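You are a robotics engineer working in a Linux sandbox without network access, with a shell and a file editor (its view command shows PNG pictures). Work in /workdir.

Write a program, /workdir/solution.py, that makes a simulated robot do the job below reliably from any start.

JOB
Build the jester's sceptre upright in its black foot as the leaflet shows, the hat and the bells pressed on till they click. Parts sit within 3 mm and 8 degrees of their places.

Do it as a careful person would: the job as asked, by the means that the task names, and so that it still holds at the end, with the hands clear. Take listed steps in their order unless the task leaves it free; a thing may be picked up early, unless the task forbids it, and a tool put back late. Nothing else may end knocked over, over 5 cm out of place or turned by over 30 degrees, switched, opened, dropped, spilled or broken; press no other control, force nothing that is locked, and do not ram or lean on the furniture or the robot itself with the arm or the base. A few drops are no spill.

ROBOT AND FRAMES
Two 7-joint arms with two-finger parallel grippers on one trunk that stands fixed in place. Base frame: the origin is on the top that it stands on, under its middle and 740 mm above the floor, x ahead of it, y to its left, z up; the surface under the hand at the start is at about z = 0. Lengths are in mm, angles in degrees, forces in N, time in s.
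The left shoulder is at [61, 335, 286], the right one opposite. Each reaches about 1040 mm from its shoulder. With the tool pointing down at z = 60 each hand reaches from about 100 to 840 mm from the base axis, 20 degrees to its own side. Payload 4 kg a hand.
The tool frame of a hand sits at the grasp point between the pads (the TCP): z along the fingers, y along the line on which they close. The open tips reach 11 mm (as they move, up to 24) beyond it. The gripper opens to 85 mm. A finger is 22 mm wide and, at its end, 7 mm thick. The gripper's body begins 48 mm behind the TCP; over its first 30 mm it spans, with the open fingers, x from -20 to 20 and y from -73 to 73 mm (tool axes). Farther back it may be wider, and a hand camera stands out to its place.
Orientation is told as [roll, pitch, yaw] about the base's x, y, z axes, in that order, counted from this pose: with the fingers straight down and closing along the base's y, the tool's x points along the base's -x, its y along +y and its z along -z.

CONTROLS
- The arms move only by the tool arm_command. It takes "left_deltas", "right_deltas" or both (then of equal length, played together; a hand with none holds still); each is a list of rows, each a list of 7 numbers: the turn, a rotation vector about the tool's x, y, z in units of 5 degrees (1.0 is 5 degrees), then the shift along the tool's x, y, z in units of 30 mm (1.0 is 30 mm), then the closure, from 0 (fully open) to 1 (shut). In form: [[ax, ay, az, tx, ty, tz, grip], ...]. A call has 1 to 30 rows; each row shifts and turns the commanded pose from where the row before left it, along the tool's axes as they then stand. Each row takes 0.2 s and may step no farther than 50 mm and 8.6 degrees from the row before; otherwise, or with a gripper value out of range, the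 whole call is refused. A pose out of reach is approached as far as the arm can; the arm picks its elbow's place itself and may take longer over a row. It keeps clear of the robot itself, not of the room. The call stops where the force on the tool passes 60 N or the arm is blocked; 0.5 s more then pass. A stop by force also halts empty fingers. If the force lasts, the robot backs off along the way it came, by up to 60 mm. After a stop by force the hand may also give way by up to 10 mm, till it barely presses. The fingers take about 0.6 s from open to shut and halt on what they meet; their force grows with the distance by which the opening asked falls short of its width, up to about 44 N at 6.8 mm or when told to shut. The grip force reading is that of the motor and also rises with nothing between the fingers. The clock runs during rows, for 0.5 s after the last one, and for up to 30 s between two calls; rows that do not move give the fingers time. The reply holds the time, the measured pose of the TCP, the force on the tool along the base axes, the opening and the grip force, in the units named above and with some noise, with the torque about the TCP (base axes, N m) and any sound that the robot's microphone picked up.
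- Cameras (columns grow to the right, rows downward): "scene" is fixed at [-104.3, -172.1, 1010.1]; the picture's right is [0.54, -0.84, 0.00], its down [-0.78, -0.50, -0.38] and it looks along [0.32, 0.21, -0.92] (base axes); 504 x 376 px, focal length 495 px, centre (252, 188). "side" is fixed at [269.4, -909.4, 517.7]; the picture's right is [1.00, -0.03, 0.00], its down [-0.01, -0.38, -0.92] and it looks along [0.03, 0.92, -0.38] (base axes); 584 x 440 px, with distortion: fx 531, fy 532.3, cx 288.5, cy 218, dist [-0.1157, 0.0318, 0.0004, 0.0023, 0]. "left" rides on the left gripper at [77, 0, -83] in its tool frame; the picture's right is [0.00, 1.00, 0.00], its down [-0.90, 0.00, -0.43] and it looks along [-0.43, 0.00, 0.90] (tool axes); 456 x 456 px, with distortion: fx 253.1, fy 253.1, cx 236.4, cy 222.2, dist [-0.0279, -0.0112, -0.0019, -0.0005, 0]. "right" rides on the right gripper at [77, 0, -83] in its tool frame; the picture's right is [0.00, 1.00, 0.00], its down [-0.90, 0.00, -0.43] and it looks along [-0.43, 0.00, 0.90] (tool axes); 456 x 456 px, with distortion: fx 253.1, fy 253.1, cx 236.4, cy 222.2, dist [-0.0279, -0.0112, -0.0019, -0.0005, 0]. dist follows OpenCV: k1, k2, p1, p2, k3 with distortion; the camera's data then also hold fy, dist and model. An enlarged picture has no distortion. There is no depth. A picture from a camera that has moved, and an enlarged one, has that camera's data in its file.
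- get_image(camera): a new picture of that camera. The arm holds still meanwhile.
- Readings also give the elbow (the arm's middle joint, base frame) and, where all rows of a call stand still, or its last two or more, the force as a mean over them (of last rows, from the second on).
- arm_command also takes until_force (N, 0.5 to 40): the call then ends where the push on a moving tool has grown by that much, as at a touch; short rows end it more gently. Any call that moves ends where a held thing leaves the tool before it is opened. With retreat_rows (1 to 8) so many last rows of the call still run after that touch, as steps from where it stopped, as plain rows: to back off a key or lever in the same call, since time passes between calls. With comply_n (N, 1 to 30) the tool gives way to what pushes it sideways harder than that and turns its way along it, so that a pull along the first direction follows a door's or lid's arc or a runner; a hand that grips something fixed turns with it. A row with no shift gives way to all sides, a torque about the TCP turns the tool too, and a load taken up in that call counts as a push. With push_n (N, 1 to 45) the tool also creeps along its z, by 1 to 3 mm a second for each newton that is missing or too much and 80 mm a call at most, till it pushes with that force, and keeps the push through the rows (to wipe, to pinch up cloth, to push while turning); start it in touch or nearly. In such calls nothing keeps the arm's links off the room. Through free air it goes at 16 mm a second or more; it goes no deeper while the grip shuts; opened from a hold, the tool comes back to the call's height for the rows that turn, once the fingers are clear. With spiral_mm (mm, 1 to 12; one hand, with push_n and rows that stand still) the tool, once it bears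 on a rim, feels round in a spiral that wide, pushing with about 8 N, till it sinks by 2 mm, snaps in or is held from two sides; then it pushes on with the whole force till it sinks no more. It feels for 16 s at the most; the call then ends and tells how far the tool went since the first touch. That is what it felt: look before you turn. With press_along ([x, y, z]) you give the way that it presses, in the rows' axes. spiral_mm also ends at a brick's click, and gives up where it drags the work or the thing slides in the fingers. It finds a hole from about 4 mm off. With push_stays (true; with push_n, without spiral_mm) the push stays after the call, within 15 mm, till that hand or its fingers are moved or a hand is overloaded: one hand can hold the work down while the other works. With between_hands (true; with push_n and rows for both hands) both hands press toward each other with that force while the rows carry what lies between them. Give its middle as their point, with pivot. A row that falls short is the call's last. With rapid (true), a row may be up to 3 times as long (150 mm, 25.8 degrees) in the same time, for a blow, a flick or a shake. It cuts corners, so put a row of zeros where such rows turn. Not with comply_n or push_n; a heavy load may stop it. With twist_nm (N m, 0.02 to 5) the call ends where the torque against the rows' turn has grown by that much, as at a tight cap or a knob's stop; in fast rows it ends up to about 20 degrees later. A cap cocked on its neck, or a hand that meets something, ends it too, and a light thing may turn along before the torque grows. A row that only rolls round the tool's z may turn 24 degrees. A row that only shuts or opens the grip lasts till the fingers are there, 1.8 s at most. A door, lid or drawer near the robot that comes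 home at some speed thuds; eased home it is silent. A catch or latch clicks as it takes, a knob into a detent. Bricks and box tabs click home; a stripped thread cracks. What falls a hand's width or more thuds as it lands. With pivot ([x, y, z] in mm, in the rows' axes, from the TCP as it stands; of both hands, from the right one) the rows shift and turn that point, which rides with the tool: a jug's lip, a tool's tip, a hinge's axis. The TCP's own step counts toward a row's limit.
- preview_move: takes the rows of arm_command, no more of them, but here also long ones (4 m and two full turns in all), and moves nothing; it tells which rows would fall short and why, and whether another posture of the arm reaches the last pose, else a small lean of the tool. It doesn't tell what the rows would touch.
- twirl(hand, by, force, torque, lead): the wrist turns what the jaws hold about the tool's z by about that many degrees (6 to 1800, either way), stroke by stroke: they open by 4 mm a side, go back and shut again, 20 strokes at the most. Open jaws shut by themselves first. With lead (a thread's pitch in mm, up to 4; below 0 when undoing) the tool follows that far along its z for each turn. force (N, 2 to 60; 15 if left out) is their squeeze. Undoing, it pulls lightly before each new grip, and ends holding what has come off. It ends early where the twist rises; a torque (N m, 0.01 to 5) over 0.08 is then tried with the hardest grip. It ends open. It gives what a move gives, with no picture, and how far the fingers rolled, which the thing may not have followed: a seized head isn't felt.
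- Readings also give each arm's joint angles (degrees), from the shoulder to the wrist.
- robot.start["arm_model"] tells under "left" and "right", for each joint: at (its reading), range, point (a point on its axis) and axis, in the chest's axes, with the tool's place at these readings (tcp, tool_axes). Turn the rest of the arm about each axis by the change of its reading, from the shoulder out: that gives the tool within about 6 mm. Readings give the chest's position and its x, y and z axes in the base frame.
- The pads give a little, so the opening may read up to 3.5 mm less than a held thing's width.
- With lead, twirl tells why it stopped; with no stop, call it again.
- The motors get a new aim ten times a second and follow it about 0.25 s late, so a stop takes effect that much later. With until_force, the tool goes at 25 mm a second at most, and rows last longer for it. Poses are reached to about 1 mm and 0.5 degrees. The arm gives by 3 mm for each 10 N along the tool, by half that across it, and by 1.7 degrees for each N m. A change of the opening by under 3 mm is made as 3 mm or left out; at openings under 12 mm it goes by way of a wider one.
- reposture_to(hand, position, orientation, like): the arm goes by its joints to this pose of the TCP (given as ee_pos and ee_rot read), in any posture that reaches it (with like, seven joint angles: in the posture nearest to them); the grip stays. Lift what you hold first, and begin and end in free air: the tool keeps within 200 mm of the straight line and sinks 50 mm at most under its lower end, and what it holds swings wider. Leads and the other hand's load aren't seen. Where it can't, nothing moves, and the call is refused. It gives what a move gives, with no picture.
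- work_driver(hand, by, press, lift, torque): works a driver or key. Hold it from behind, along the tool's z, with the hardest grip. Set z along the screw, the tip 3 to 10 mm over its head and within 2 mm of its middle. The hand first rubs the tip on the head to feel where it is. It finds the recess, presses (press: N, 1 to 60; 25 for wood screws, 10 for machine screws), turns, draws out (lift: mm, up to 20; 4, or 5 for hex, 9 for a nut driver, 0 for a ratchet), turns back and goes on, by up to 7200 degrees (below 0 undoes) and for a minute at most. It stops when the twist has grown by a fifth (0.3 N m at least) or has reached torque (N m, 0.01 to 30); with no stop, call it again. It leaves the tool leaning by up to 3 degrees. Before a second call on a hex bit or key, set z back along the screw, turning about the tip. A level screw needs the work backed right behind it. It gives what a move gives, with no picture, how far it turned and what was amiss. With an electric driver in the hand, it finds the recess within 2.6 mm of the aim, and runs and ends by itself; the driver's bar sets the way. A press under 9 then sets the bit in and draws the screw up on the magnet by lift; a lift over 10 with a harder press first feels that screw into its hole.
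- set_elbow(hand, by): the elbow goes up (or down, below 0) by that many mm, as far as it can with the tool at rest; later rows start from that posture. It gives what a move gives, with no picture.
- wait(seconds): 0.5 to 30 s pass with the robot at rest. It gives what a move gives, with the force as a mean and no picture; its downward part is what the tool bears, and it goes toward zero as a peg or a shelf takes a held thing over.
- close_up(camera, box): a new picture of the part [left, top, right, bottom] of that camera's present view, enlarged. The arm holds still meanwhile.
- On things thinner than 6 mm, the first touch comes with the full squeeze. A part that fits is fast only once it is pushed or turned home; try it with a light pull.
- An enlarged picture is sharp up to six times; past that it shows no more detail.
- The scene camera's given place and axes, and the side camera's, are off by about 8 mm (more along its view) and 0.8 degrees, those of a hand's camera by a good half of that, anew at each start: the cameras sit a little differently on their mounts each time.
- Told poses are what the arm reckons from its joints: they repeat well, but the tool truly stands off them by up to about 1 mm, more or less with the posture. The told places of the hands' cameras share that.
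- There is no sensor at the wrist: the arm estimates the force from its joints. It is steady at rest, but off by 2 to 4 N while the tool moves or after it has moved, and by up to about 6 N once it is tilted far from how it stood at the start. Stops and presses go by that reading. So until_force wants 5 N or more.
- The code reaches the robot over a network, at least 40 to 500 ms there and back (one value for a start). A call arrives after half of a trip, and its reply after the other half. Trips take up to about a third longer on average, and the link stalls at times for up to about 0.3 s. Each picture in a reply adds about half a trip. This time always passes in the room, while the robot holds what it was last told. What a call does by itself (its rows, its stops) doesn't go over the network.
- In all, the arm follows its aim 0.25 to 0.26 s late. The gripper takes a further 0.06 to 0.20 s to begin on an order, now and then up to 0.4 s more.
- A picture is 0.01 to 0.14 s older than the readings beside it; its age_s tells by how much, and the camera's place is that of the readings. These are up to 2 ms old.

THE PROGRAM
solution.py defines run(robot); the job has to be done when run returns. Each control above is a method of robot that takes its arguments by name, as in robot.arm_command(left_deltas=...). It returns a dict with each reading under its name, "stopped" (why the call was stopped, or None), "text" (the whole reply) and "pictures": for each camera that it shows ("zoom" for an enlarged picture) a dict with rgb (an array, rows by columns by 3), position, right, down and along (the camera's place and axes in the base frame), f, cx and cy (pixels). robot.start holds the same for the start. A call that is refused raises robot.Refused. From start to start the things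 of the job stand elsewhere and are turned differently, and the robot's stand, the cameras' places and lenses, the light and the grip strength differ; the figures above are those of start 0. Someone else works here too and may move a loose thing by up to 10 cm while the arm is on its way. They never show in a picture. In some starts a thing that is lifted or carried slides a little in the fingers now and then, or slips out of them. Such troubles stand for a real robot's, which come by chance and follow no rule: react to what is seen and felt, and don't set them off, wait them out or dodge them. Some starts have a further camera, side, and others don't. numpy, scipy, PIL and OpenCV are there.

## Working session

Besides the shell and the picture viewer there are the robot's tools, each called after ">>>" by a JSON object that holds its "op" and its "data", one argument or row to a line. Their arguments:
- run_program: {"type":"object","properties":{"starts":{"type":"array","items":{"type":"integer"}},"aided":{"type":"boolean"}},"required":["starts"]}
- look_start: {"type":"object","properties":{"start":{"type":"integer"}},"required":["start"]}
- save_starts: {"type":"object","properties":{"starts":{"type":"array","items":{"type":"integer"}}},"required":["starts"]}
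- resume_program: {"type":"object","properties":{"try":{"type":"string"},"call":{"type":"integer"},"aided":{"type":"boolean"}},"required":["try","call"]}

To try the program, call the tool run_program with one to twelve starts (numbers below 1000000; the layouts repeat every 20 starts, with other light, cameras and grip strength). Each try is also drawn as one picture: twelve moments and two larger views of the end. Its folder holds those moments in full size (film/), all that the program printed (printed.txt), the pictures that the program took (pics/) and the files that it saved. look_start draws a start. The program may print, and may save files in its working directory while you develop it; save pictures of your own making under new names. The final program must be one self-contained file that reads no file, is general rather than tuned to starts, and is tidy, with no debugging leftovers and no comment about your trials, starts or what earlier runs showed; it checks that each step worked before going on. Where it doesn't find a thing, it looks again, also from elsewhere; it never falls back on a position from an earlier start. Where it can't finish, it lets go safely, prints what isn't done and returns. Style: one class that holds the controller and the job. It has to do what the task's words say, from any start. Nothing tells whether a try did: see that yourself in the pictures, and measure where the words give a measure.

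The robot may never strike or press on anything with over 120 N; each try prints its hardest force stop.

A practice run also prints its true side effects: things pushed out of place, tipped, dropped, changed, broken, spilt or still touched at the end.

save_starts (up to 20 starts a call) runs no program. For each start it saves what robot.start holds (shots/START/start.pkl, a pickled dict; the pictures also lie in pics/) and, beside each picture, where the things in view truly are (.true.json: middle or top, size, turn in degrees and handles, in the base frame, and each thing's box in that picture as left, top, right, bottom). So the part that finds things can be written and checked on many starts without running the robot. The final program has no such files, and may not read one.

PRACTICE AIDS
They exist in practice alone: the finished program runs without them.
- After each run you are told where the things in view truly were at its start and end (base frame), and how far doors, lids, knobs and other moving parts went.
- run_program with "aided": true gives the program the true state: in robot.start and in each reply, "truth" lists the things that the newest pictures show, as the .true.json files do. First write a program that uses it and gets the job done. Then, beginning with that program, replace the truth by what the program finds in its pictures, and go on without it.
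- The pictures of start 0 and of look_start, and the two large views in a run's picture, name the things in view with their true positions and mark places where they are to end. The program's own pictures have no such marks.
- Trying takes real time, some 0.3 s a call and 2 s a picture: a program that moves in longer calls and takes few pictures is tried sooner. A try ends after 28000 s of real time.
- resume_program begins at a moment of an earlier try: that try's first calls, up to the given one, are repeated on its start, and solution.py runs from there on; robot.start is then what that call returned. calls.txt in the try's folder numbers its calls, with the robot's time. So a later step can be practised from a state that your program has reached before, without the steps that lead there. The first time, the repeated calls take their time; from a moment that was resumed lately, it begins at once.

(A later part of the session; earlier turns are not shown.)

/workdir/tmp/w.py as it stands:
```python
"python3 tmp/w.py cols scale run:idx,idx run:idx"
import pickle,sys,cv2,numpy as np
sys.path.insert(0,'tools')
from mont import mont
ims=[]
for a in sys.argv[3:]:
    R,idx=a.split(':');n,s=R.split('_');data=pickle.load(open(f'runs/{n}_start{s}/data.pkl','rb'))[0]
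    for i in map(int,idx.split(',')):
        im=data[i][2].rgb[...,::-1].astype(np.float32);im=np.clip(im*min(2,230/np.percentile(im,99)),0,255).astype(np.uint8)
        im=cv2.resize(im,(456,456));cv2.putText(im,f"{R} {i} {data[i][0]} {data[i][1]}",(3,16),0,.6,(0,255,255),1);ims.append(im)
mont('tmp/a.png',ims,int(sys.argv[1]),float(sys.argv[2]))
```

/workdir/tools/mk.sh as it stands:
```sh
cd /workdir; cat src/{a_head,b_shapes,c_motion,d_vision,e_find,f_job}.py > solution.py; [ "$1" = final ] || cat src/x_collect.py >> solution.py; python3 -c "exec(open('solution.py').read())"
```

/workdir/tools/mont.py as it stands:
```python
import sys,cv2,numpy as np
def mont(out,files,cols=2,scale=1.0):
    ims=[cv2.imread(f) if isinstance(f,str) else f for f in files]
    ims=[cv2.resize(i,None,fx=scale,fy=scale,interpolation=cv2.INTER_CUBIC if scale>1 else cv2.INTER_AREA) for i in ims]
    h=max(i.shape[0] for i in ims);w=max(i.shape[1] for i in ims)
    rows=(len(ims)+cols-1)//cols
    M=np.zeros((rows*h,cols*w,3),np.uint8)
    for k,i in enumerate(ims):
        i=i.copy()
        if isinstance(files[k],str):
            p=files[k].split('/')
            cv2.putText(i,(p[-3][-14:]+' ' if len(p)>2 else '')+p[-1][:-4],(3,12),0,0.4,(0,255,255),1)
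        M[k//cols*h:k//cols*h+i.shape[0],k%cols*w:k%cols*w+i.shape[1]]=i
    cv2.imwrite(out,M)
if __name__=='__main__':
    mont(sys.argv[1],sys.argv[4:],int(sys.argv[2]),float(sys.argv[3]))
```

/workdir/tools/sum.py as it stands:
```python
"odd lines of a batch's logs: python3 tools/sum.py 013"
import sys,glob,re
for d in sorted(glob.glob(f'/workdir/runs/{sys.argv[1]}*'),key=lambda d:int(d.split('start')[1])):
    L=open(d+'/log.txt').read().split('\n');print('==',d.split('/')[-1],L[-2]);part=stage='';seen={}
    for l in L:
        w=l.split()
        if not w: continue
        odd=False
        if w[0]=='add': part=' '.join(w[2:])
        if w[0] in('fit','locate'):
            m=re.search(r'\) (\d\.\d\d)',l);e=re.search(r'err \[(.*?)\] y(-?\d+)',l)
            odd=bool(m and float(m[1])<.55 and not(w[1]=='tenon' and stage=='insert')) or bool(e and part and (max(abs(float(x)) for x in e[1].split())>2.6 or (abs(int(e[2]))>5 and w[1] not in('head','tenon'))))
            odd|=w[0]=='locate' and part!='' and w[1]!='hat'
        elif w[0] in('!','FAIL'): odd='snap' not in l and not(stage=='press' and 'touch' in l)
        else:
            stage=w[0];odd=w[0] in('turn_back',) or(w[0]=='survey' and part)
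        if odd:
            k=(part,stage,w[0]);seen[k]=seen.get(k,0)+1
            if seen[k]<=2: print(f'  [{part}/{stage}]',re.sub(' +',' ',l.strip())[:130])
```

```bash
cd /workdir && bash tools/mk.sh final; python3 tools/sum.py 032 | grep -v "turn_back\|practice turn" | cut -c1-150 | head -80; grep -n "practice drop" -A70 runs/032_start139/log.txt | cut -c1-170
```

```text
== 032_start101 real 1294 cpu 73
  [/park] fit foot 2 (295.1,-68.6,37.1 y-0.2 t0.0) 0.36 err [-2.9 1.4 26.1] y-0 T0
  [/park] fit foot 2 (294.6,-68.4,30.2 y0.1 t0.0) 0.38 err [-3.4 1.6 19.2] y0 T0
  [head/measure_sceptre] fit tip 76 (297.7,-70.9,21.0 y-0.0 t0.4) 0.54 err [-0.3 -0.9 0. ] y-0 T0
  [bell 1/grip] FAIL add #407 the right hand has no room there
  [bell 1/examine] fit bell 1 100 (341.3,-253.9,24.6 y-1.2 t177.4) 0.44 err [-0.5 0.3 -0.9] y-0 T0
  [bell 1/examine] fit bell 1 101 (341.1,-254.3,24.5 y-1.2 t177.4) 0.53 err [-0.7 -0.1 -1. ] y-0 T0
== 032_start102 real 1300 cpu 73
  [/park] fit foot 2 (295.6,-20.1,35.1 y-0.1 t0.1) 0.38 err [-2.4 -0.1 24.1] y-0 T0
  [/park] fit foot 2 (296.0,-19.1,0.5 y-0.0 t0.0) 0.32 err [ -2. 0.9 -10.5] y-0 T0
  [green bead/examine] locate yellow bead 23 (283.2,84.7,11.0 y-0.0 t0.0) err [-0.8 0.7 0. ] y-0 T0
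  [bell 2/grip] FAIL (practice drop) bell 2 [175. 128. 75.]
  [bell 2/grip] FAIL add #482 the bell 2 slipped out of the fingers
  [bell 2/survey] survey #484 left ['bell 2']
  [bell 2/survey] FAIL add #532 not found: bell 2
  [bell 2/survey] survey #532 left ['bell 2']
  [bell 2/survey] FAIL add #582 not found: bell 2
== 032_start103 real 1504 cpu 86
  [/park] fit foot 2 (298.9,36.8,28.8 y-0.2 t0.0) 0.37 err [ 0.9 6.8 17.8] y-0 T0
  [/park] fit foot 2 (298.8,36.7,28.1 y-0.3 t0.0) 0.38 err [ 0.8 6.7 17.1] y-0 T0
  [stick/measure_sceptre] ! 72 arm_command stopped in row 7 (right hand): the held thing left the tool; the commanded pose is now the measured one
  [stick/measure_sceptre] FAIL add #72 the right hand was stopped (stopped in row 7 (right hand): the held thing left the tool; the commanded pose is 
  [stick/survey] survey #74 right ['stick']
  [stick/survey] locate stick 18 (294.9,-40.4,15.0 y0.0 t0.0) err [0.2 3. 4. ] y13 T1
  [stick/park] fit stick 20 (295.6,-40.4,14.9 y0.0 t0.2) 0.52 err [1.6 0.6 3.9] y13 T0
  [stick/park] fit stick 21 (295.1,-41.4,14.9 y0.0 t0.2) 0.66 err [ 1.1 -0.4 3.9] y13 T0
  [stick/grip] fit handle 22 (294.7,-40.4,71.8 y-0.1 t0.3) 0.93 err [ 0.7 -0.4 0.8] y13 T0
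  [head/grip] ! 369 arm_command stopped in row 10 (left hand): the held thing left the tool; the commanded pose is now the measured one
  [head/grip] FAIL add #369 the head slipped out of the fingers
  [head/survey] survey #371 left ['head']
  [head/survey] locate head 84 (299.4,-134.2,11.0 y-0.0 t0.0) err [ 0.4 -1.2 -3. ] y-21 T84
  [head/examine] fit head 86 (299.9,-132.8,11.1 y0.0 t0.0) 0.28 err [ 0.9 0.2 -2.9] y-21 T84
  [head/examine] fit head 86 (300.6,-133.4,11.2 y128.1 t0.1) 0.28 err [ 1.6 -0.4 -2.8] y107 T84
  [head/park] fit head 93 (288.3,236.1,15.8 y78.1 t24.9) 0.23 err [-2.7 -0.4 3. ] y-3 T0
  [head/park] fit head 93 (288.7,236.5,15.8 y-5.9 t24.9) 0.17 err [-2.3 -0.1 3. ] y-87 T0
  [hat/examine] fit hat 107 (251.6,-192.6,33.2 y-105.2 t113.3) 0.68 err [-0.6 0.2 0.4] y-8 T113
  [hat/examine] fit hat 108 (251.8,-192.3,33.2 y-105.2 t113.3) 0.43 err [-0.4 0.5 0.4] y-8 T113
  [hat/grip] fit hat 109 (251.3,-191.9,92.7 y-108.5 t113.6) 0.72 err [-1.3 1. -0.1] y-13 T113
  [bell 1/examine] locate bell 3 117 (418.1,-139.7,11.0 y0.0 t0.0) err [ 1.1 0.3 -0.5] y0 T0
  [bell 3/grip] FAIL (practice drop) bell 3 [175. -64. 75.]
  [bell 3/grip] FAIL add #666 the bell 3 slipped out of the fingers
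  [bell 3/survey] survey #668 right ['bell 3']
  [bell 3/survey] locate bell 3 141 (180.4,14.5,-0.0 y0.0 t0.0) err [-1.3 1.3 -1.3] y0 T124
  [bell 3/examine] fit ball of bell 3 147 (181.9,13.7,0.9 y0.0 t0.0) 0.45
  [bell 3/examine] fit ball of bell 3 147 (181.9,13.7,0.9 y0.0 t0.0) 0.45
  [bell 3/examine] locate bell 3 149 (283.0,240.6,11.0 y0.0 t0.0) err [-0.3 -0.1 -1.8] y0 T61
== 032_start104 real 1498 cpu 81
  [/park] fit foot 2 (198.6,-21.4,33.2 y-0.2 t0.1) 0.38 err [ 0.6 -1.4 22.2] y-0 T0
  [/park] fit foot 2 (197.6,-21.7,26.2 y-0.3 t0.0) 0.37 err [-0.4 -1.7 15.2] y-0 T0
  [yellow bead/grip] FAIL add #149 the fingers missed the yellow bead
  [yellow bead/examine] locate yellow bead 35 (156.6,86.6,11.0 y-0.0 t0.0) err [-0.4 -1.4 0. ] y-0 T0
  [bell 2/grip] FAIL (practice drop) bell 2 [284. 364. 75.]
  [bell 2/grip] FAIL add #503 the bell 2 slipped out of the fingers
  [bell 2/survey] survey #505 left ['bell 2']
  [bell 2/survey] locate bell 2 117 (159.7,309.2,-0.0 y0.0 t0.0) err [-1.8 0.1 -1.1] y0 T103
  [bell 2/park] fit ball of bell 2 122 (160.7,308.9,1.2 y0.0 t0.0) 0.53
  [bell 2/park] fit ball of bell 2 122 (160.7,308.9,1.2 y0.0 t0.0) 0.53
  [bell 2/examine] fit ball of bell 2 129 (220.2,181.2,14.6 y136.0 t44.5) 0.50
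  [bell 2/examine] fit ball of bell 2 129 (220.2,181.2,14.6 y136.0 t44.5) 0.49
== 032_start139 real 1292 cpu 79
  [/park] fit foot 2 (299.2,-118.1,29.2 y-0.0 t0.0) 0.33 err [ 1.2 1.9 18.2] y-0 T0
  [/park] fit foot 2 (299.2,-118.1,28.5 y-0.1 t0.0) 0.32 err [ 1.2 1.9 17.5] y-0 T0
  [hat/examine] locate bell 2 82 (253.1,-196.4,11.0 y0.0 t0.0) err [ 0.1 0.6 -0.5] y0 T0
  [bell 2/grip] FAIL (practice drop) bell 2 [385. 258. 75.]
  [bell 2/grip] FAIL add #517 the bell 2 slipped out of the fingers
  [bell 2/survey] survey #519 left ['bell 2']
  [bell 2/survey] locate bell 2 108 (365.2,181.3,0.0 y-0.0 t0.0) err [ 1.6 0.3 -1.3] y-0 T124
  [bell 2/examine] fit ball of bell 2 114 (364.2,180.5,0.9 y-0.0 t0.0) 0.53
  [bell 2/examine] fit ball of bell 2 114 (364.2,180.5,0.9 y-0.0 t0.0) 0.53
  [bell 2/park] fit bell 2 117 (358.0,183.0,12.1 y0.2 t124.4) 0.50 err [-0.1 0.3 -0.2] y0 T124
  [bell 2/park] fit ball of bell 2 135 (359.0,182.5,12.3 y-2.5 t125.5) 0.42
== 032_start146 real 1161 cpu 65
  [/park] fit foot 2 (255.2,35.6,29.9 y0.1 t0.0) 0.29 err [ 7.2 5.6 18.9] y0 T0
  [/park] fit foot 2 (255.1,35.5,27.1 y-0.0 t0.0) 0.32 err [ 7.1 5.5 16.1] y-0 T0
  [bell 1/measure_sceptre] fit hat 96 (247.8,32.9,210.9 y0.2 t0.3) 0.86 err [-0.2 2.9 -0.1] y0 T0
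  [bell 1/inspect] fit bell 1 100 (248.2,33.5,255.2 y0.0 t0.1) 0.54 err [ 0.2 2.5 -1.3] y0 T0
  [bell 1/inspect] fit bell 1 101 (247.6,32.8,254.9 y-0.0 t0.1) 0.60 err [-0.4 2.8 -0.6] y-0 T0
  [bell 2/grip] FAIL add #450 the left hand has no room there
  [bell 2/insert] fit bell 2 116 (246.9,72.9,250.7 y-44.9 t0.4) 0.79 err [-0.1 2.8 -0.8] y-0 T1
  [bell 2/inspect] fit bell 2 117 (247.2,73.1,250.3 y-45.0 t0.1) 0.64 err [-0.8 3.1 -1.2] y0 T0
314:FAIL (practice drop) bell 2 [385. 258.  75.]
315-FAIL add #517 the bell 2 slipped out of the fingers
316-  put_back #517
317- add #519 bell 2
318-  survey #519 left ['bell 2']
319-    locate bell 2 108 (365.2,181.3,0.0 y-0.0 t0.0) err [ 1.6  0.3 -1.3] y-0 T124
320-  examine #525 left bell 2 (365.2,180.8,27.4 y90.0 t172.0)
321-    fit bell 2 110 (364.2,180.4,0.1 y-0.0 t0.0) 0.93 err [ 0.6 -0.7 -1.2] y-0 T124
322-    fit ball of bell 2 114 (364.2,180.5,0.9 y-0.0 t0.0) 0.53 
323-    fit ball of bell 2 114 (364.2,180.5,0.9 y-0.0 t0.0) 0.53 
324-    fit bell 2 114 (358.9,182.4,12.0 y0.2 t124.4) 0.42 err [ 0.8 -0.4 -0.2] y0 T124
325-    fit bell 2 110 (358.9,182.1,12.0 y0.2 t124.4) 0.51 err [ 0.8 -0.7 -0.2] y0 T124
326-    fit bell 2 115 (358.8,182.5,12.0 y0.2 t124.4) 0.55 err [ 0.8 -0.3 -0.2] y0 T124
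327-  grip #548 bell 2  left 201 -61 [341. -27.  29.  23.   6. 105.]
328-FAIL add #550 the fingers touched something beside the bell 2
329-  put_back #550
330- add #550 bell 2
331-  examine #551 right bell 2 (365.1,177.5,29.3 y-74.8 t156.0)
332-  park #551 left
333-    fit bell 2 117 (358.0,183.0,12.1 y0.2 t124.4) 0.50 err [-0.1  0.3 -0.2] y0 T124
334-    fit ball of bell 2 121 (357.6,182.8,12.0 y0.2 t124.4) 0.64 
335-    fit ball of bell 2 121 (357.6,182.8,12.0 y0.2 t124.4) 0.64 
336-    fit bell 2 121 (357.7,182.7,12.1 y0.5 t125.3) 0.56 err [-0.4 -0.  -0.2] y0 T124
337-    fit bell 2 117 (357.9,183.0,12.1 y0.5 t125.3) 0.55 err [-0.2  0.3 -0.2] y0 T124
338-    fit bell 2 122 (357.8,183.0,12.1 y0.5 t125.3) 0.59 err [-0.3  0.3 -0.2] y0 T124
339-  grip #578 bell 2  right 208 -1 [593.  59.  29.  23.   6. -74.]
340-FAIL add #580 the fingers touched something beside the bell 2
341-  put_back #580
342- add #580 bell 2
343-  examine #580 right bell 2 (364.2,178.6,29.2 y105.5 t156.0)
344-    fit bell 2 124 (357.8,182.8,12.1 y0.5 t125.3) 0.54 err [-0.4  0.1 -0.3] y0 T124
345-    fit ball of bell 2 128 (357.8,182.8,12.0 y0.5 t125.3) 0.60 
346-    fit ball of bell 2 128 (357.8,182.8,12.0 y0.5 t125.3) 0.60 
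347-    fit bell 2 128 (357.8,182.8,12.1 y-2.5 t125.5) 0.52 err [-0.3  0.1 -0.2] y-0 T124
348-    fit bell 2 124 (357.8,182.8,12.1 y-2.5 t125.5) 0.56 err [-0.4  0.1 -0.3] y-0 T124
349-    fit bell 2 129 (357.6,183.1,12.1 y-2.5 t125.5) 0.66 err [-0.5  0.3 -0.3] y-0 T124
350-  grip #604 bell 2  right 215 52 [593.  59.  29.  16.   3. 103.]
351-FAIL add #606 the fingers touched something beside the bell 2
352-  put_back #606
353- add #606 bell 2
354-  examine #606 left bell 2 (363.8,178.3,29.2 y-77.5 t156.0)
355-  park #606 right
356-    fit bell 2 131 (359.2,182.8,12.1 y-2.5 t125.5) 0.57 err [ 1.   0.  -0.3] y-0 T124
357-    fit ball of bell 2 135 (359.0,182.5,12.3 y-2.5 t125.5) 0.42 
358-    fit ball of bell 2 135 (359.0,182.5,12.3 y-2.5 t125.5) 0.42 
359-    fit bell 2 135 (358.9,182.3,12.2 y1.2 t124.9) 0.40 err [ 0.8 -0.4 -0.1] y0 T124
360-    fit bell 2 131 (359.2,182.7,12.2 y1.2 t124.9) 0.47 err [ 1.1 -0.  -0.1] y0 T124
361-    fit bell 2 136 (359.0,182.5,12.2 y1.2 t124.9) 0.52 err [ 0.9 -0.2 -0.1] y0 T124
362-  grip #634 bell 2  left 232 -46 [341. -26.  29.  23.   7. -74.]
363-FAIL add #636 the fingers touched something beside the bell 2
364-  put_back #636
365- add #636 bell 2
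366-  examine #636 left bell 2 (364.0,178.3,29.4 y-103.8 t156.0)
367-    fit bell 2 138 (359.2,182.6,12.2 y1.2 t124.9) 0.50 err [ 1.1 -0.1 -0.1] y0 T124
368-    fit ball of bell 2 142 (358.7,182.5,12.0 y1.2 t124.9) 0.41 
369-    fit ball of bell 2 142 (358.7,182.5,12.0 y1.2 t124.9) 0.41 
370-    fit bell 2 142 (358.8,182.5,12.3 y-3.8 t125.3) 0.44 err [ 0.6 -0.3 -0.1] y0 T124
371-    fit bell 2 138 (359.2,182.7,12.2 y-3.8 t125.3) 0.51 err [ 1.  -0.1 -0.1] y0 T124
372-  examine #654 right bell 2 (364.9,179.7,29.2 y101.2 t164.0)
373-  park #654 left
374-    fit bell 2 144 (357.8,183.0,12.2 y-3.8 t125.3) 0.52 err [-0.3  0.1 -0.1] y0 T124
375-    fit ball of bell 2 148 (357.8,182.9,12.1 y-3.8 t125.3) 0.70 
376-    fit ball of bell 2 148 (357.8,182.9,12.1 y-3.8 t125.3) 0.70 
377-    fit bell 2 148 (357.9,182.9,12.1 y-3.2 t125.9) 0.58 err [-0.3  0.1 -0.3] y-0 T124
378-    fit bell 2 144 (357.8,183.0,12.1 y-3.2 t125.9) 0.61 err [-0.4  0.2 -0.3] y-0 T124
379-    fit bell 2 149 (357.8,183.0,12.1 y-3.2 t125.9) 0.58 err [-0.4  0.2 -0.3] y-0 T124
380-  grip #682 bell 2  right 280 51 [593.  59.  29.  16.   3. 102.]
381-FAIL add #684 the fingers touched something beside the bell 2
382-  put_back #684
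383-  park #684 right
384-real 1292 cpu 79
```

```bash
cd /workdir && sed -n 547,552p runs/032_start139/calls.txt | cut -c1-400; grep -n "!" runs/032_start139/log.txt | tail -8 | cut -c1-250; python3 tmp/w.py 3 1 032_139:109,112,115,119,120,122
```

```text
547 771.9 s arm_command
548 772.0 s close_up
549 775.1 s arm_command
550 776.7 s arm_command
551 778.5 s arm_command
552 778.7 s preview_move
284:   ! 428 arm_command heard: snap
304:   ! 483 arm_command heard: snap
```

View /workdir/tmp/a.png

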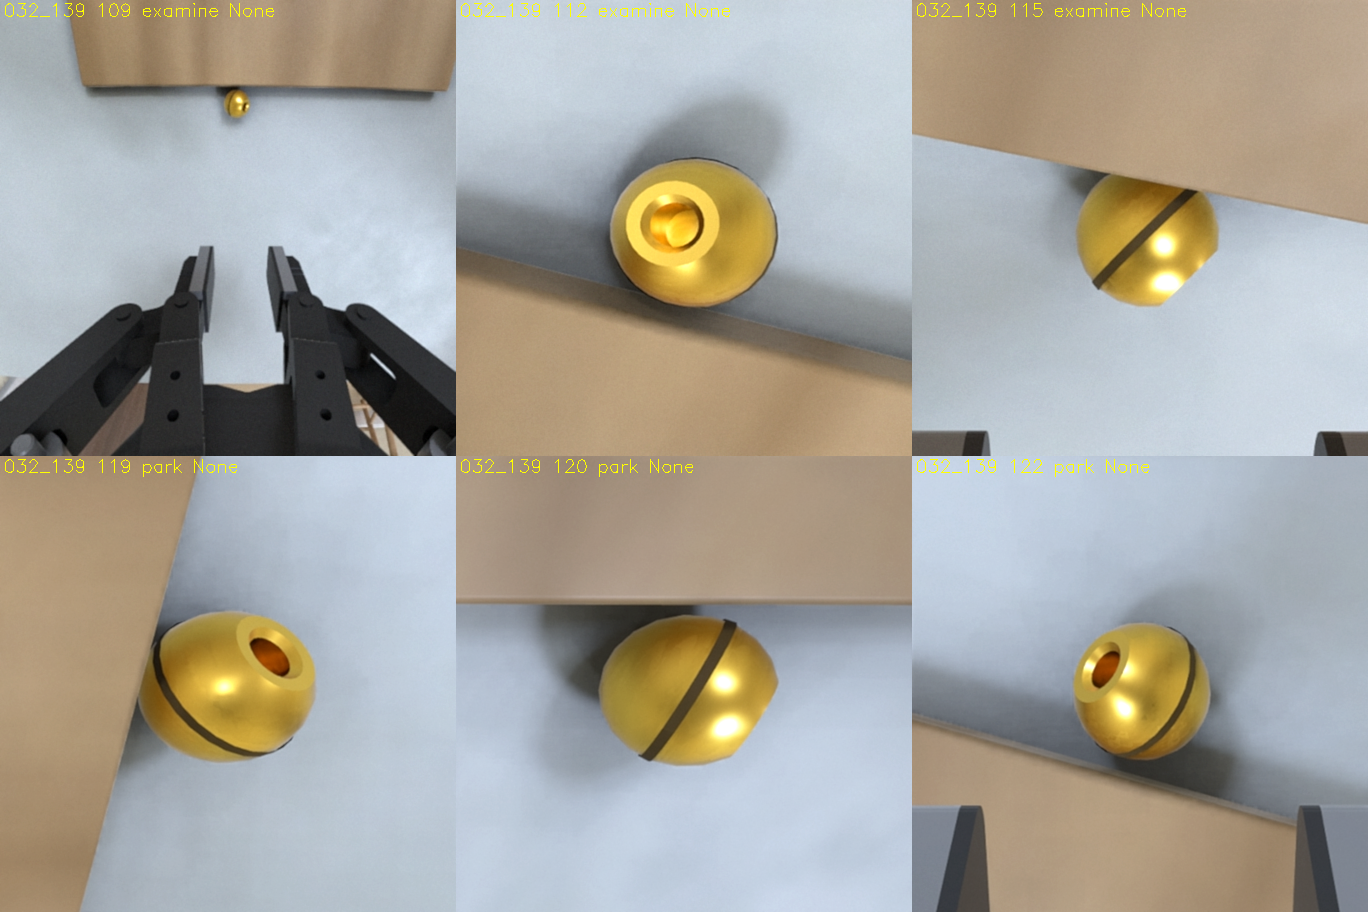

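```bash
cd /workdir && sed -n '/^ add #.* stick/,/^ add #.* green/p' runs/032_start103/log.txt | cut -c1-190; python3 tmp/w.py 3 0.9 032_103:16,17,18,19,20,21; sed -n 66,76p runs/032_start103/calls.txt; grep -l "left the tool" runs/*/log.txt runs/*/printed.txt
```

```text
 add #56 stick
  examine #57 right stick (417.7,-185.5,187.0 y180.0 t180.0)
    fit stick 15 (418.1,-184.7,14.8 y-0.0 t0.0) 0.90 err [ 0.1  0.3 -0.2] y-0 T0
    fit stick 16 (418.3,-184.8,14.8 y-0.0 t0.0) 0.84 err [ 0.3  0.2 -0.2] y-0 T0
  grip #65 stick  right 0 0 [387.  22. 187.   0.   0. -90.]
    fit handle 17 (418.1,-185.0,75.1 y0.0 t0.1) 0.87 err [0.1 0.  0.1] y0 T0
    fit tenon 17 (418.1,-184.9,75.1 y-0.5 t0.1) 0.94 err [0.1 0.1 0.1] y-0 T0
  measure_sceptre #70 right stick (298.3,30.6,193.0 y151.9 t179.8)
   ! 72 arm_command stopped in row 7 (right hand): the held thing left the tool; the commanded pose is now the measured one
FAIL add #72 the right hand was stopped (stopped in row 7 (right hand): the held thing left the tool; the commanded pose is now the measured one)
  put_back #72
 add #74 stick
  survey #74 right ['stick']
    locate stick 18 (294.9,-40.4,15.0 y0.0 t0.0) err [0.2 3.  4. ] y13 T1
  examine #78 left stick (294.9,-40.4,187.0 y-0.0 t180.0)
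  park #78 right
    fit stick 20 (295.6,-40.4,14.9 y0.0 t0.2) 0.52 err [1.6 0.6 3.9] y13 T0
    fit stick 21 (295.1,-41.4,14.9 y0.0 t0.2) 0.66 err [ 1.1 -0.4  3.9] y13 T0
  grip #91 stick  left 0 0 [439. -58. 187.   0.   0.  90.]
    fit handle 22 (294.7,-40.4,71.8 y-0.1 t0.3) 0.93 err [ 0.7 -0.4  0.8] y13 T0
    fit tenon 22 (294.7,-40.7,71.8 y-12.6 t0.3) 0.89 err [ 0.7 -0.7  0.8] y0 T0
  measure_sceptre #95 left stick (297.8,30.8,195.6 y178.7 t179.7)
    fit foot 23 (299.1,30.1,11.0 y0.1 t0.0) 0.98 err [ 1.1  0.1 -0. ] y0 T0
  insert #98 (299.1,30.1,21.0 y0.1 t0.0)
    fit handle 24 (299.0,30.3,59.4 y-0.0 t0.3) 0.90 err [ 1.  -0.7 -0.6] y1 T0
    fit tenon 24 (299.2,30.1,59.4 y-0.1 t0.3) 0.92 err [ 1.2 -0.9 -0.6] y1 T0
    fit handle 25 (299.3,30.4,48.7 y-0.1 t0.3) 0.89 err [ 1.3  0.4 -0.3] y1 T0
    fit tenon 25 (299.4,30.1,48.7 y-0.2 t0.3) 0.91 err [ 1.4  0.1 -0.3] y1 T0
    fit handle 26 (296.6,30.5,40.7 y0.2 t0.7) 0.87 err [-0.4  0.5 -0.3] y0 T0
    fit tenon 26 (296.7,30.3,40.7 y0.2 t0.7) 0.95 err [-0.3  0.3 -0.3] y0 T0
    fit handle 27 (299.8,30.5,40.0 y0.2 t0.3) 0.87 err [ 0.8  0.5 -1. ] y0 T0
    fit tenon 27 (299.9,30.3,40.0 y0.2 t0.3) 0.91 err [ 0.9  0.3 -1. ] y0 T0
    fit handle 28 (297.5,33.1,40.8 y0.2 t0.7) 0.87 err [-1.3  1.1 -0.2] y1 T1
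    fit tenon 28 (297.6,32.8,40.8 y0.1 t0.7) 0.93 err [-1.2  0.9 -0.2] y1 T1
    fit handle 29 (298.5,29.2,40.6 y0.1 t0.1) 0.88 err [ 0.5  0.2 -0.4] y1 T0
    fit tenon 29 (298.5,29.0,40.6 y-0.2 t0.1) 0.92 err [ 0.5 -0.  -0.4] y1 T0
    fit handle 30 (298.5,30.1,20.6 y-0.2 t0.0) 0.88 err [ 1.5  0.1 -0.4] y1 T0
    fit tenon 30 (298.5,30.1,20.6 y-12.2 t0.0) 0.17 err [ 1.5  0.1 -0.4] y-11 T0
  let_go #146 (299.1,30.1,21.0 y0.1 t0.0) 20.4 (298.9,30.4,20.6 y-0.2 t0.2) 7.6
  inspect #148 stick
    fit stick 31 (298.3,29.6,20.9 y0.1 t0.2) 0.76 err [ 0.3 -0.4 -0.1] y1 T0
  put_back #149
 add #149 green bead
66 102.7 s arm_command
67 103.7 s arm_command
68 105.0 s arm_command
69 107.6 s arm_command
70 107.7 s close_up
71 108.0 s preview_move
72 110.2 s arm_command
73 111.7 s wait
74 113.1 s arm_command
75 113.2 s preview_move
76 115.0 s arm_command
runs/022_start106/log.txt
runs/023_start17/log.txt
runs/032_start103/log.txt
runs/031_start139/printed.txt
runs/032_start103/printed.txt
```

View /workdir/tmp/a.png

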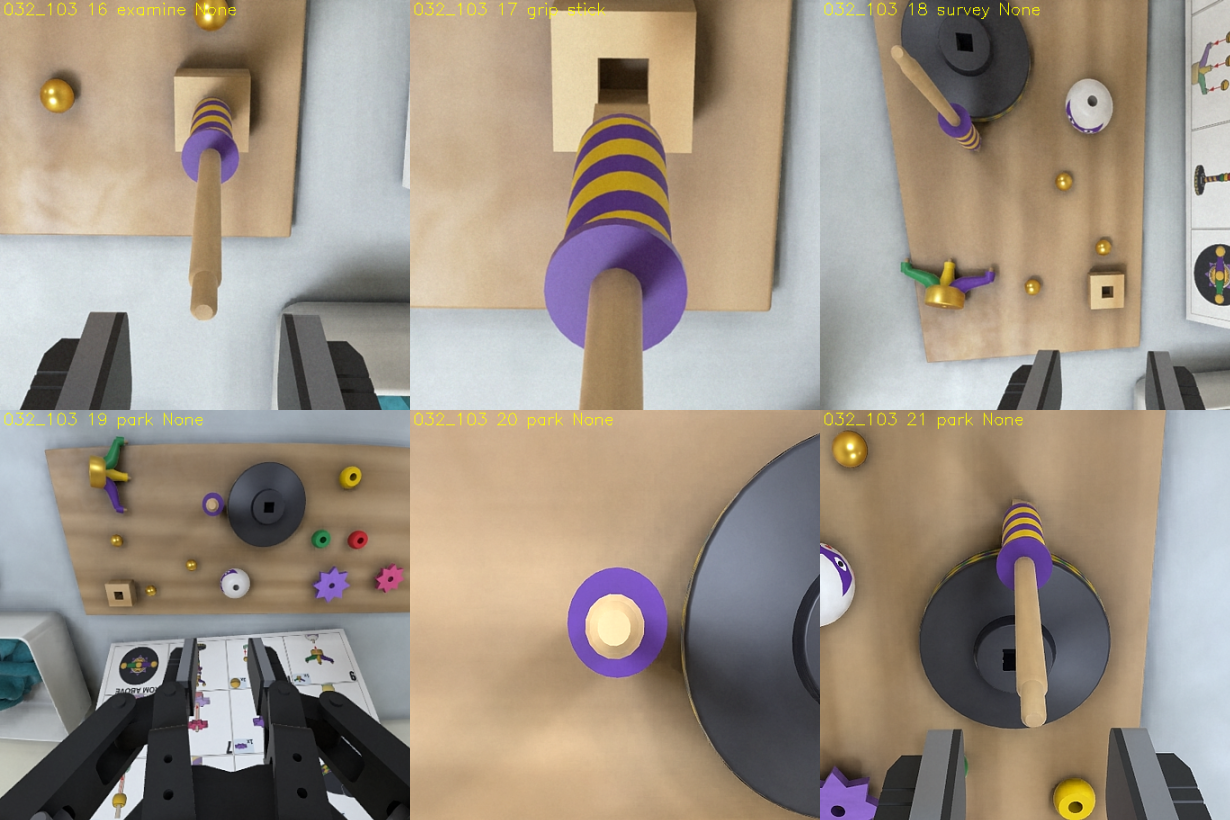

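```bash
cd /workdir; sed -n '/^ add #.* bell 1/,/^ add #.* bell 2/p' runs/032_start101/log.txt | cut -c1-150 | head -70; python3 tmp/w.py 5 0.6 032_101:96,97,98,99,100; grep -n -i "bell" src/b_shapes.py
```

```text
 add #395 bell 1
  examine #396 right bell 1 (341.9,-254.3,37.2 y30.0 t180.0)
    fit bell 1 93 (341.8,-252.7,10.8 y0.0 t0.0) 1.00 err [-0.2  0.3 -0.7] y0 T0
    fit bell 1 94 (341.7,-252.4,10.8 y0.0 t0.0) 0.88 err [-0.3  0.6 -0.7] y0 T0
  grip #403 bell 1  right 15 0 [292.  15.  37.   0.   0. -30.]
FAIL add #407 the right hand has no room there
  put_back #407
  let_go #411 (341.8,-252.7,10.8 y0.0 t0.0) 25 (341.8,-253.2,10.6 y0.0 t0.0) 16.8
 add #413 bell 1
  examine #413 right bell 1 (341.8,-252.7,37.0 y30.0 t180.0)
    fit bell 1 96 (341.8,-253.5,10.7 y0.0 t0.0) 1.00 err [-0.2  0.5 -0.8] y0 T0
    fit ball of bell 1 100 (341.5,-253.7,10.6 y0.0 t0.0) 0.61 
    fit ball of bell 1 100 (341.5,-253.7,10.6 y0.0 t0.0) 0.61 
    fit bell 1 100 (341.3,-253.9,24.6 y-1.2 t177.4) 0.44 err [-0.5  0.3 -0.9] y-0 T0
    fit bell 1 96 (341.6,-253.8,24.5 y-1.2 t177.4) 0.79 err [-0.2  0.5 -1. ] y-0 T0
    fit bell 1 101 (341.1,-254.3,24.5 y-1.2 t177.4) 0.53 err [-0.7 -0.1 -1. ] y-0 T0
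  grip #436 bell 1  right 43 -57 [ 293.   15.   38.   -6.    6. -136.]
  put_back #445
  let_go #450 (262.1,134.2,22.7 y-74.2 t117.4) 25 (262.3,135.1,27.5 y-73.9 t117.5) 16.8
  examine #452 right bell 1 (268.2,132.8,38.7 y-165.8 t180.0)
    fit bell 1 103 (263.1,135.1,22.7 y-74.2 t117.4) 0.43 err [-0.3 -0.1 -0.3] y0 T61
    fit ball of bell 1 107 (262.6,135.0,21.8 y-74.2 t117.4) 0.60 
    fit ball of bell 1 107 (262.6,135.0,21.8 y-74.2 t117.4) 0.60 
    fit bell 1 107 (274.7,132.1,15.7 y-1.2 t62.8) 0.53 err [-0.7 -0.2 -0.9] y0 T61
    fit bell 1 103 (274.7,132.2,15.7 y-1.2 t62.8) 0.89 err [-0.7 -0.2 -0.8] y0 T61
    fit bell 1 108 (275.1,132.2,15.7 y-1.2 t62.8) 0.69 err [-0.3 -0.2 -0.8] y0 T61
  grip #476 bell 1  right 40 -15 [508.  66.  38.   0.   0. -16.]
  put_back #480
  let_go #485 (268.6,132.8,12.5 y-17.3 t3.4) 25 (268.8,132.6,15.1 y-17.4 t3.6) 16.4
  examine #487 right bell 1 (268.2,132.8,38.7 y-177.7 t180.0)
    fit bell 1 110 (270.1,132.4,12.1 y-17.3 t3.4) 0.96 err [-0.3 -0.6  0.6] y-0 T0
    fit ball of bell 1 114 (270.2,132.9,10.7 y-17.3 t3.4) 0.52 
    fit ball of bell 1 114 (270.2,132.9,10.7 y-17.3 t3.4) 0.52 
    fit bell 1 114 (269.8,132.1,10.8 y0.0 t3.0) 0.57 err [-0.2 -0.6 -0.7] y0 T0
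    fit bell 1 110 (269.8,132.1,10.8 y0.0 t3.0) 1.00 err [-0.2 -0.6 -0.7] y0 T0
    fit bell 1 115 (269.3,132.7,10.8 y0.0 t3.0) 0.83 err [-0.7  0.1 -0.7] y0 T0
  grip #510 bell 1  right 1 0 [508.  66.  37.   0.   0. -90.]
    fit bell 1 116 (270.3,132.9,70.7 y0.1 t1.4) 0.83 err [-0.7  0.1 -0.8] y-0 T0
  measure_sceptre #515 right bell 1 (298.5,-70.7,281.8 y-93.1 t178.9)
    fit hat 117 (298.6,-70.1,211.1 y-0.1 t0.0) 0.86 err [ 0.6 -0.1  0.1] y-0 T0
  insert #518 (298.6,-70.1,255.1 y0.0 t0.0)
    fit bell 1 118 (298.2,-68.6,281.3 y0.0 t0.7) 0.80 err [ 0.2  0.3 -0.2] y-0 T1
    fit bell 1 119 (298.5,-68.8,269.4 y-0.0 t0.2) 0.84 err [-0.4  0.2 -0.1] y-0 T0
    fit bell 1 120 (298.4,-69.7,256.6 y-0.1 t0.3) 0.83 err [-0.6  0.2  0.1] y0 T0
  let_go #527 (298.6,-70.1,255.1 y0.0 t0.0) 4.0 (298.4,-69.7,256.6 y-0.1 t0.3) 16.8
  inspect #529 bell 1
    fit bell 1 121 (298.4,-70.4,255.1 y0.0 t0.1) 0.67 err [ 0.4 -0.4 -1.4] y0 T0
  press #530 bell 1
   ! 542 arm_command heard: snap
  inspect #544 bell 1
    fit bell 1 122 (298.1,-70.0,255.0 y-0.0 t0.1) 0.66 err [ 0.1 -0.  -0.5] y-0 T0
  put_back #545
 add #545 bell 2
108:    **dict.fromkeys(BELLS, shape(7, 17, [(0, 0, 7, 8.5)],
128:    **dict.fromkeys(BELLS, spot("gold", 8, 5, 12.5)),
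```

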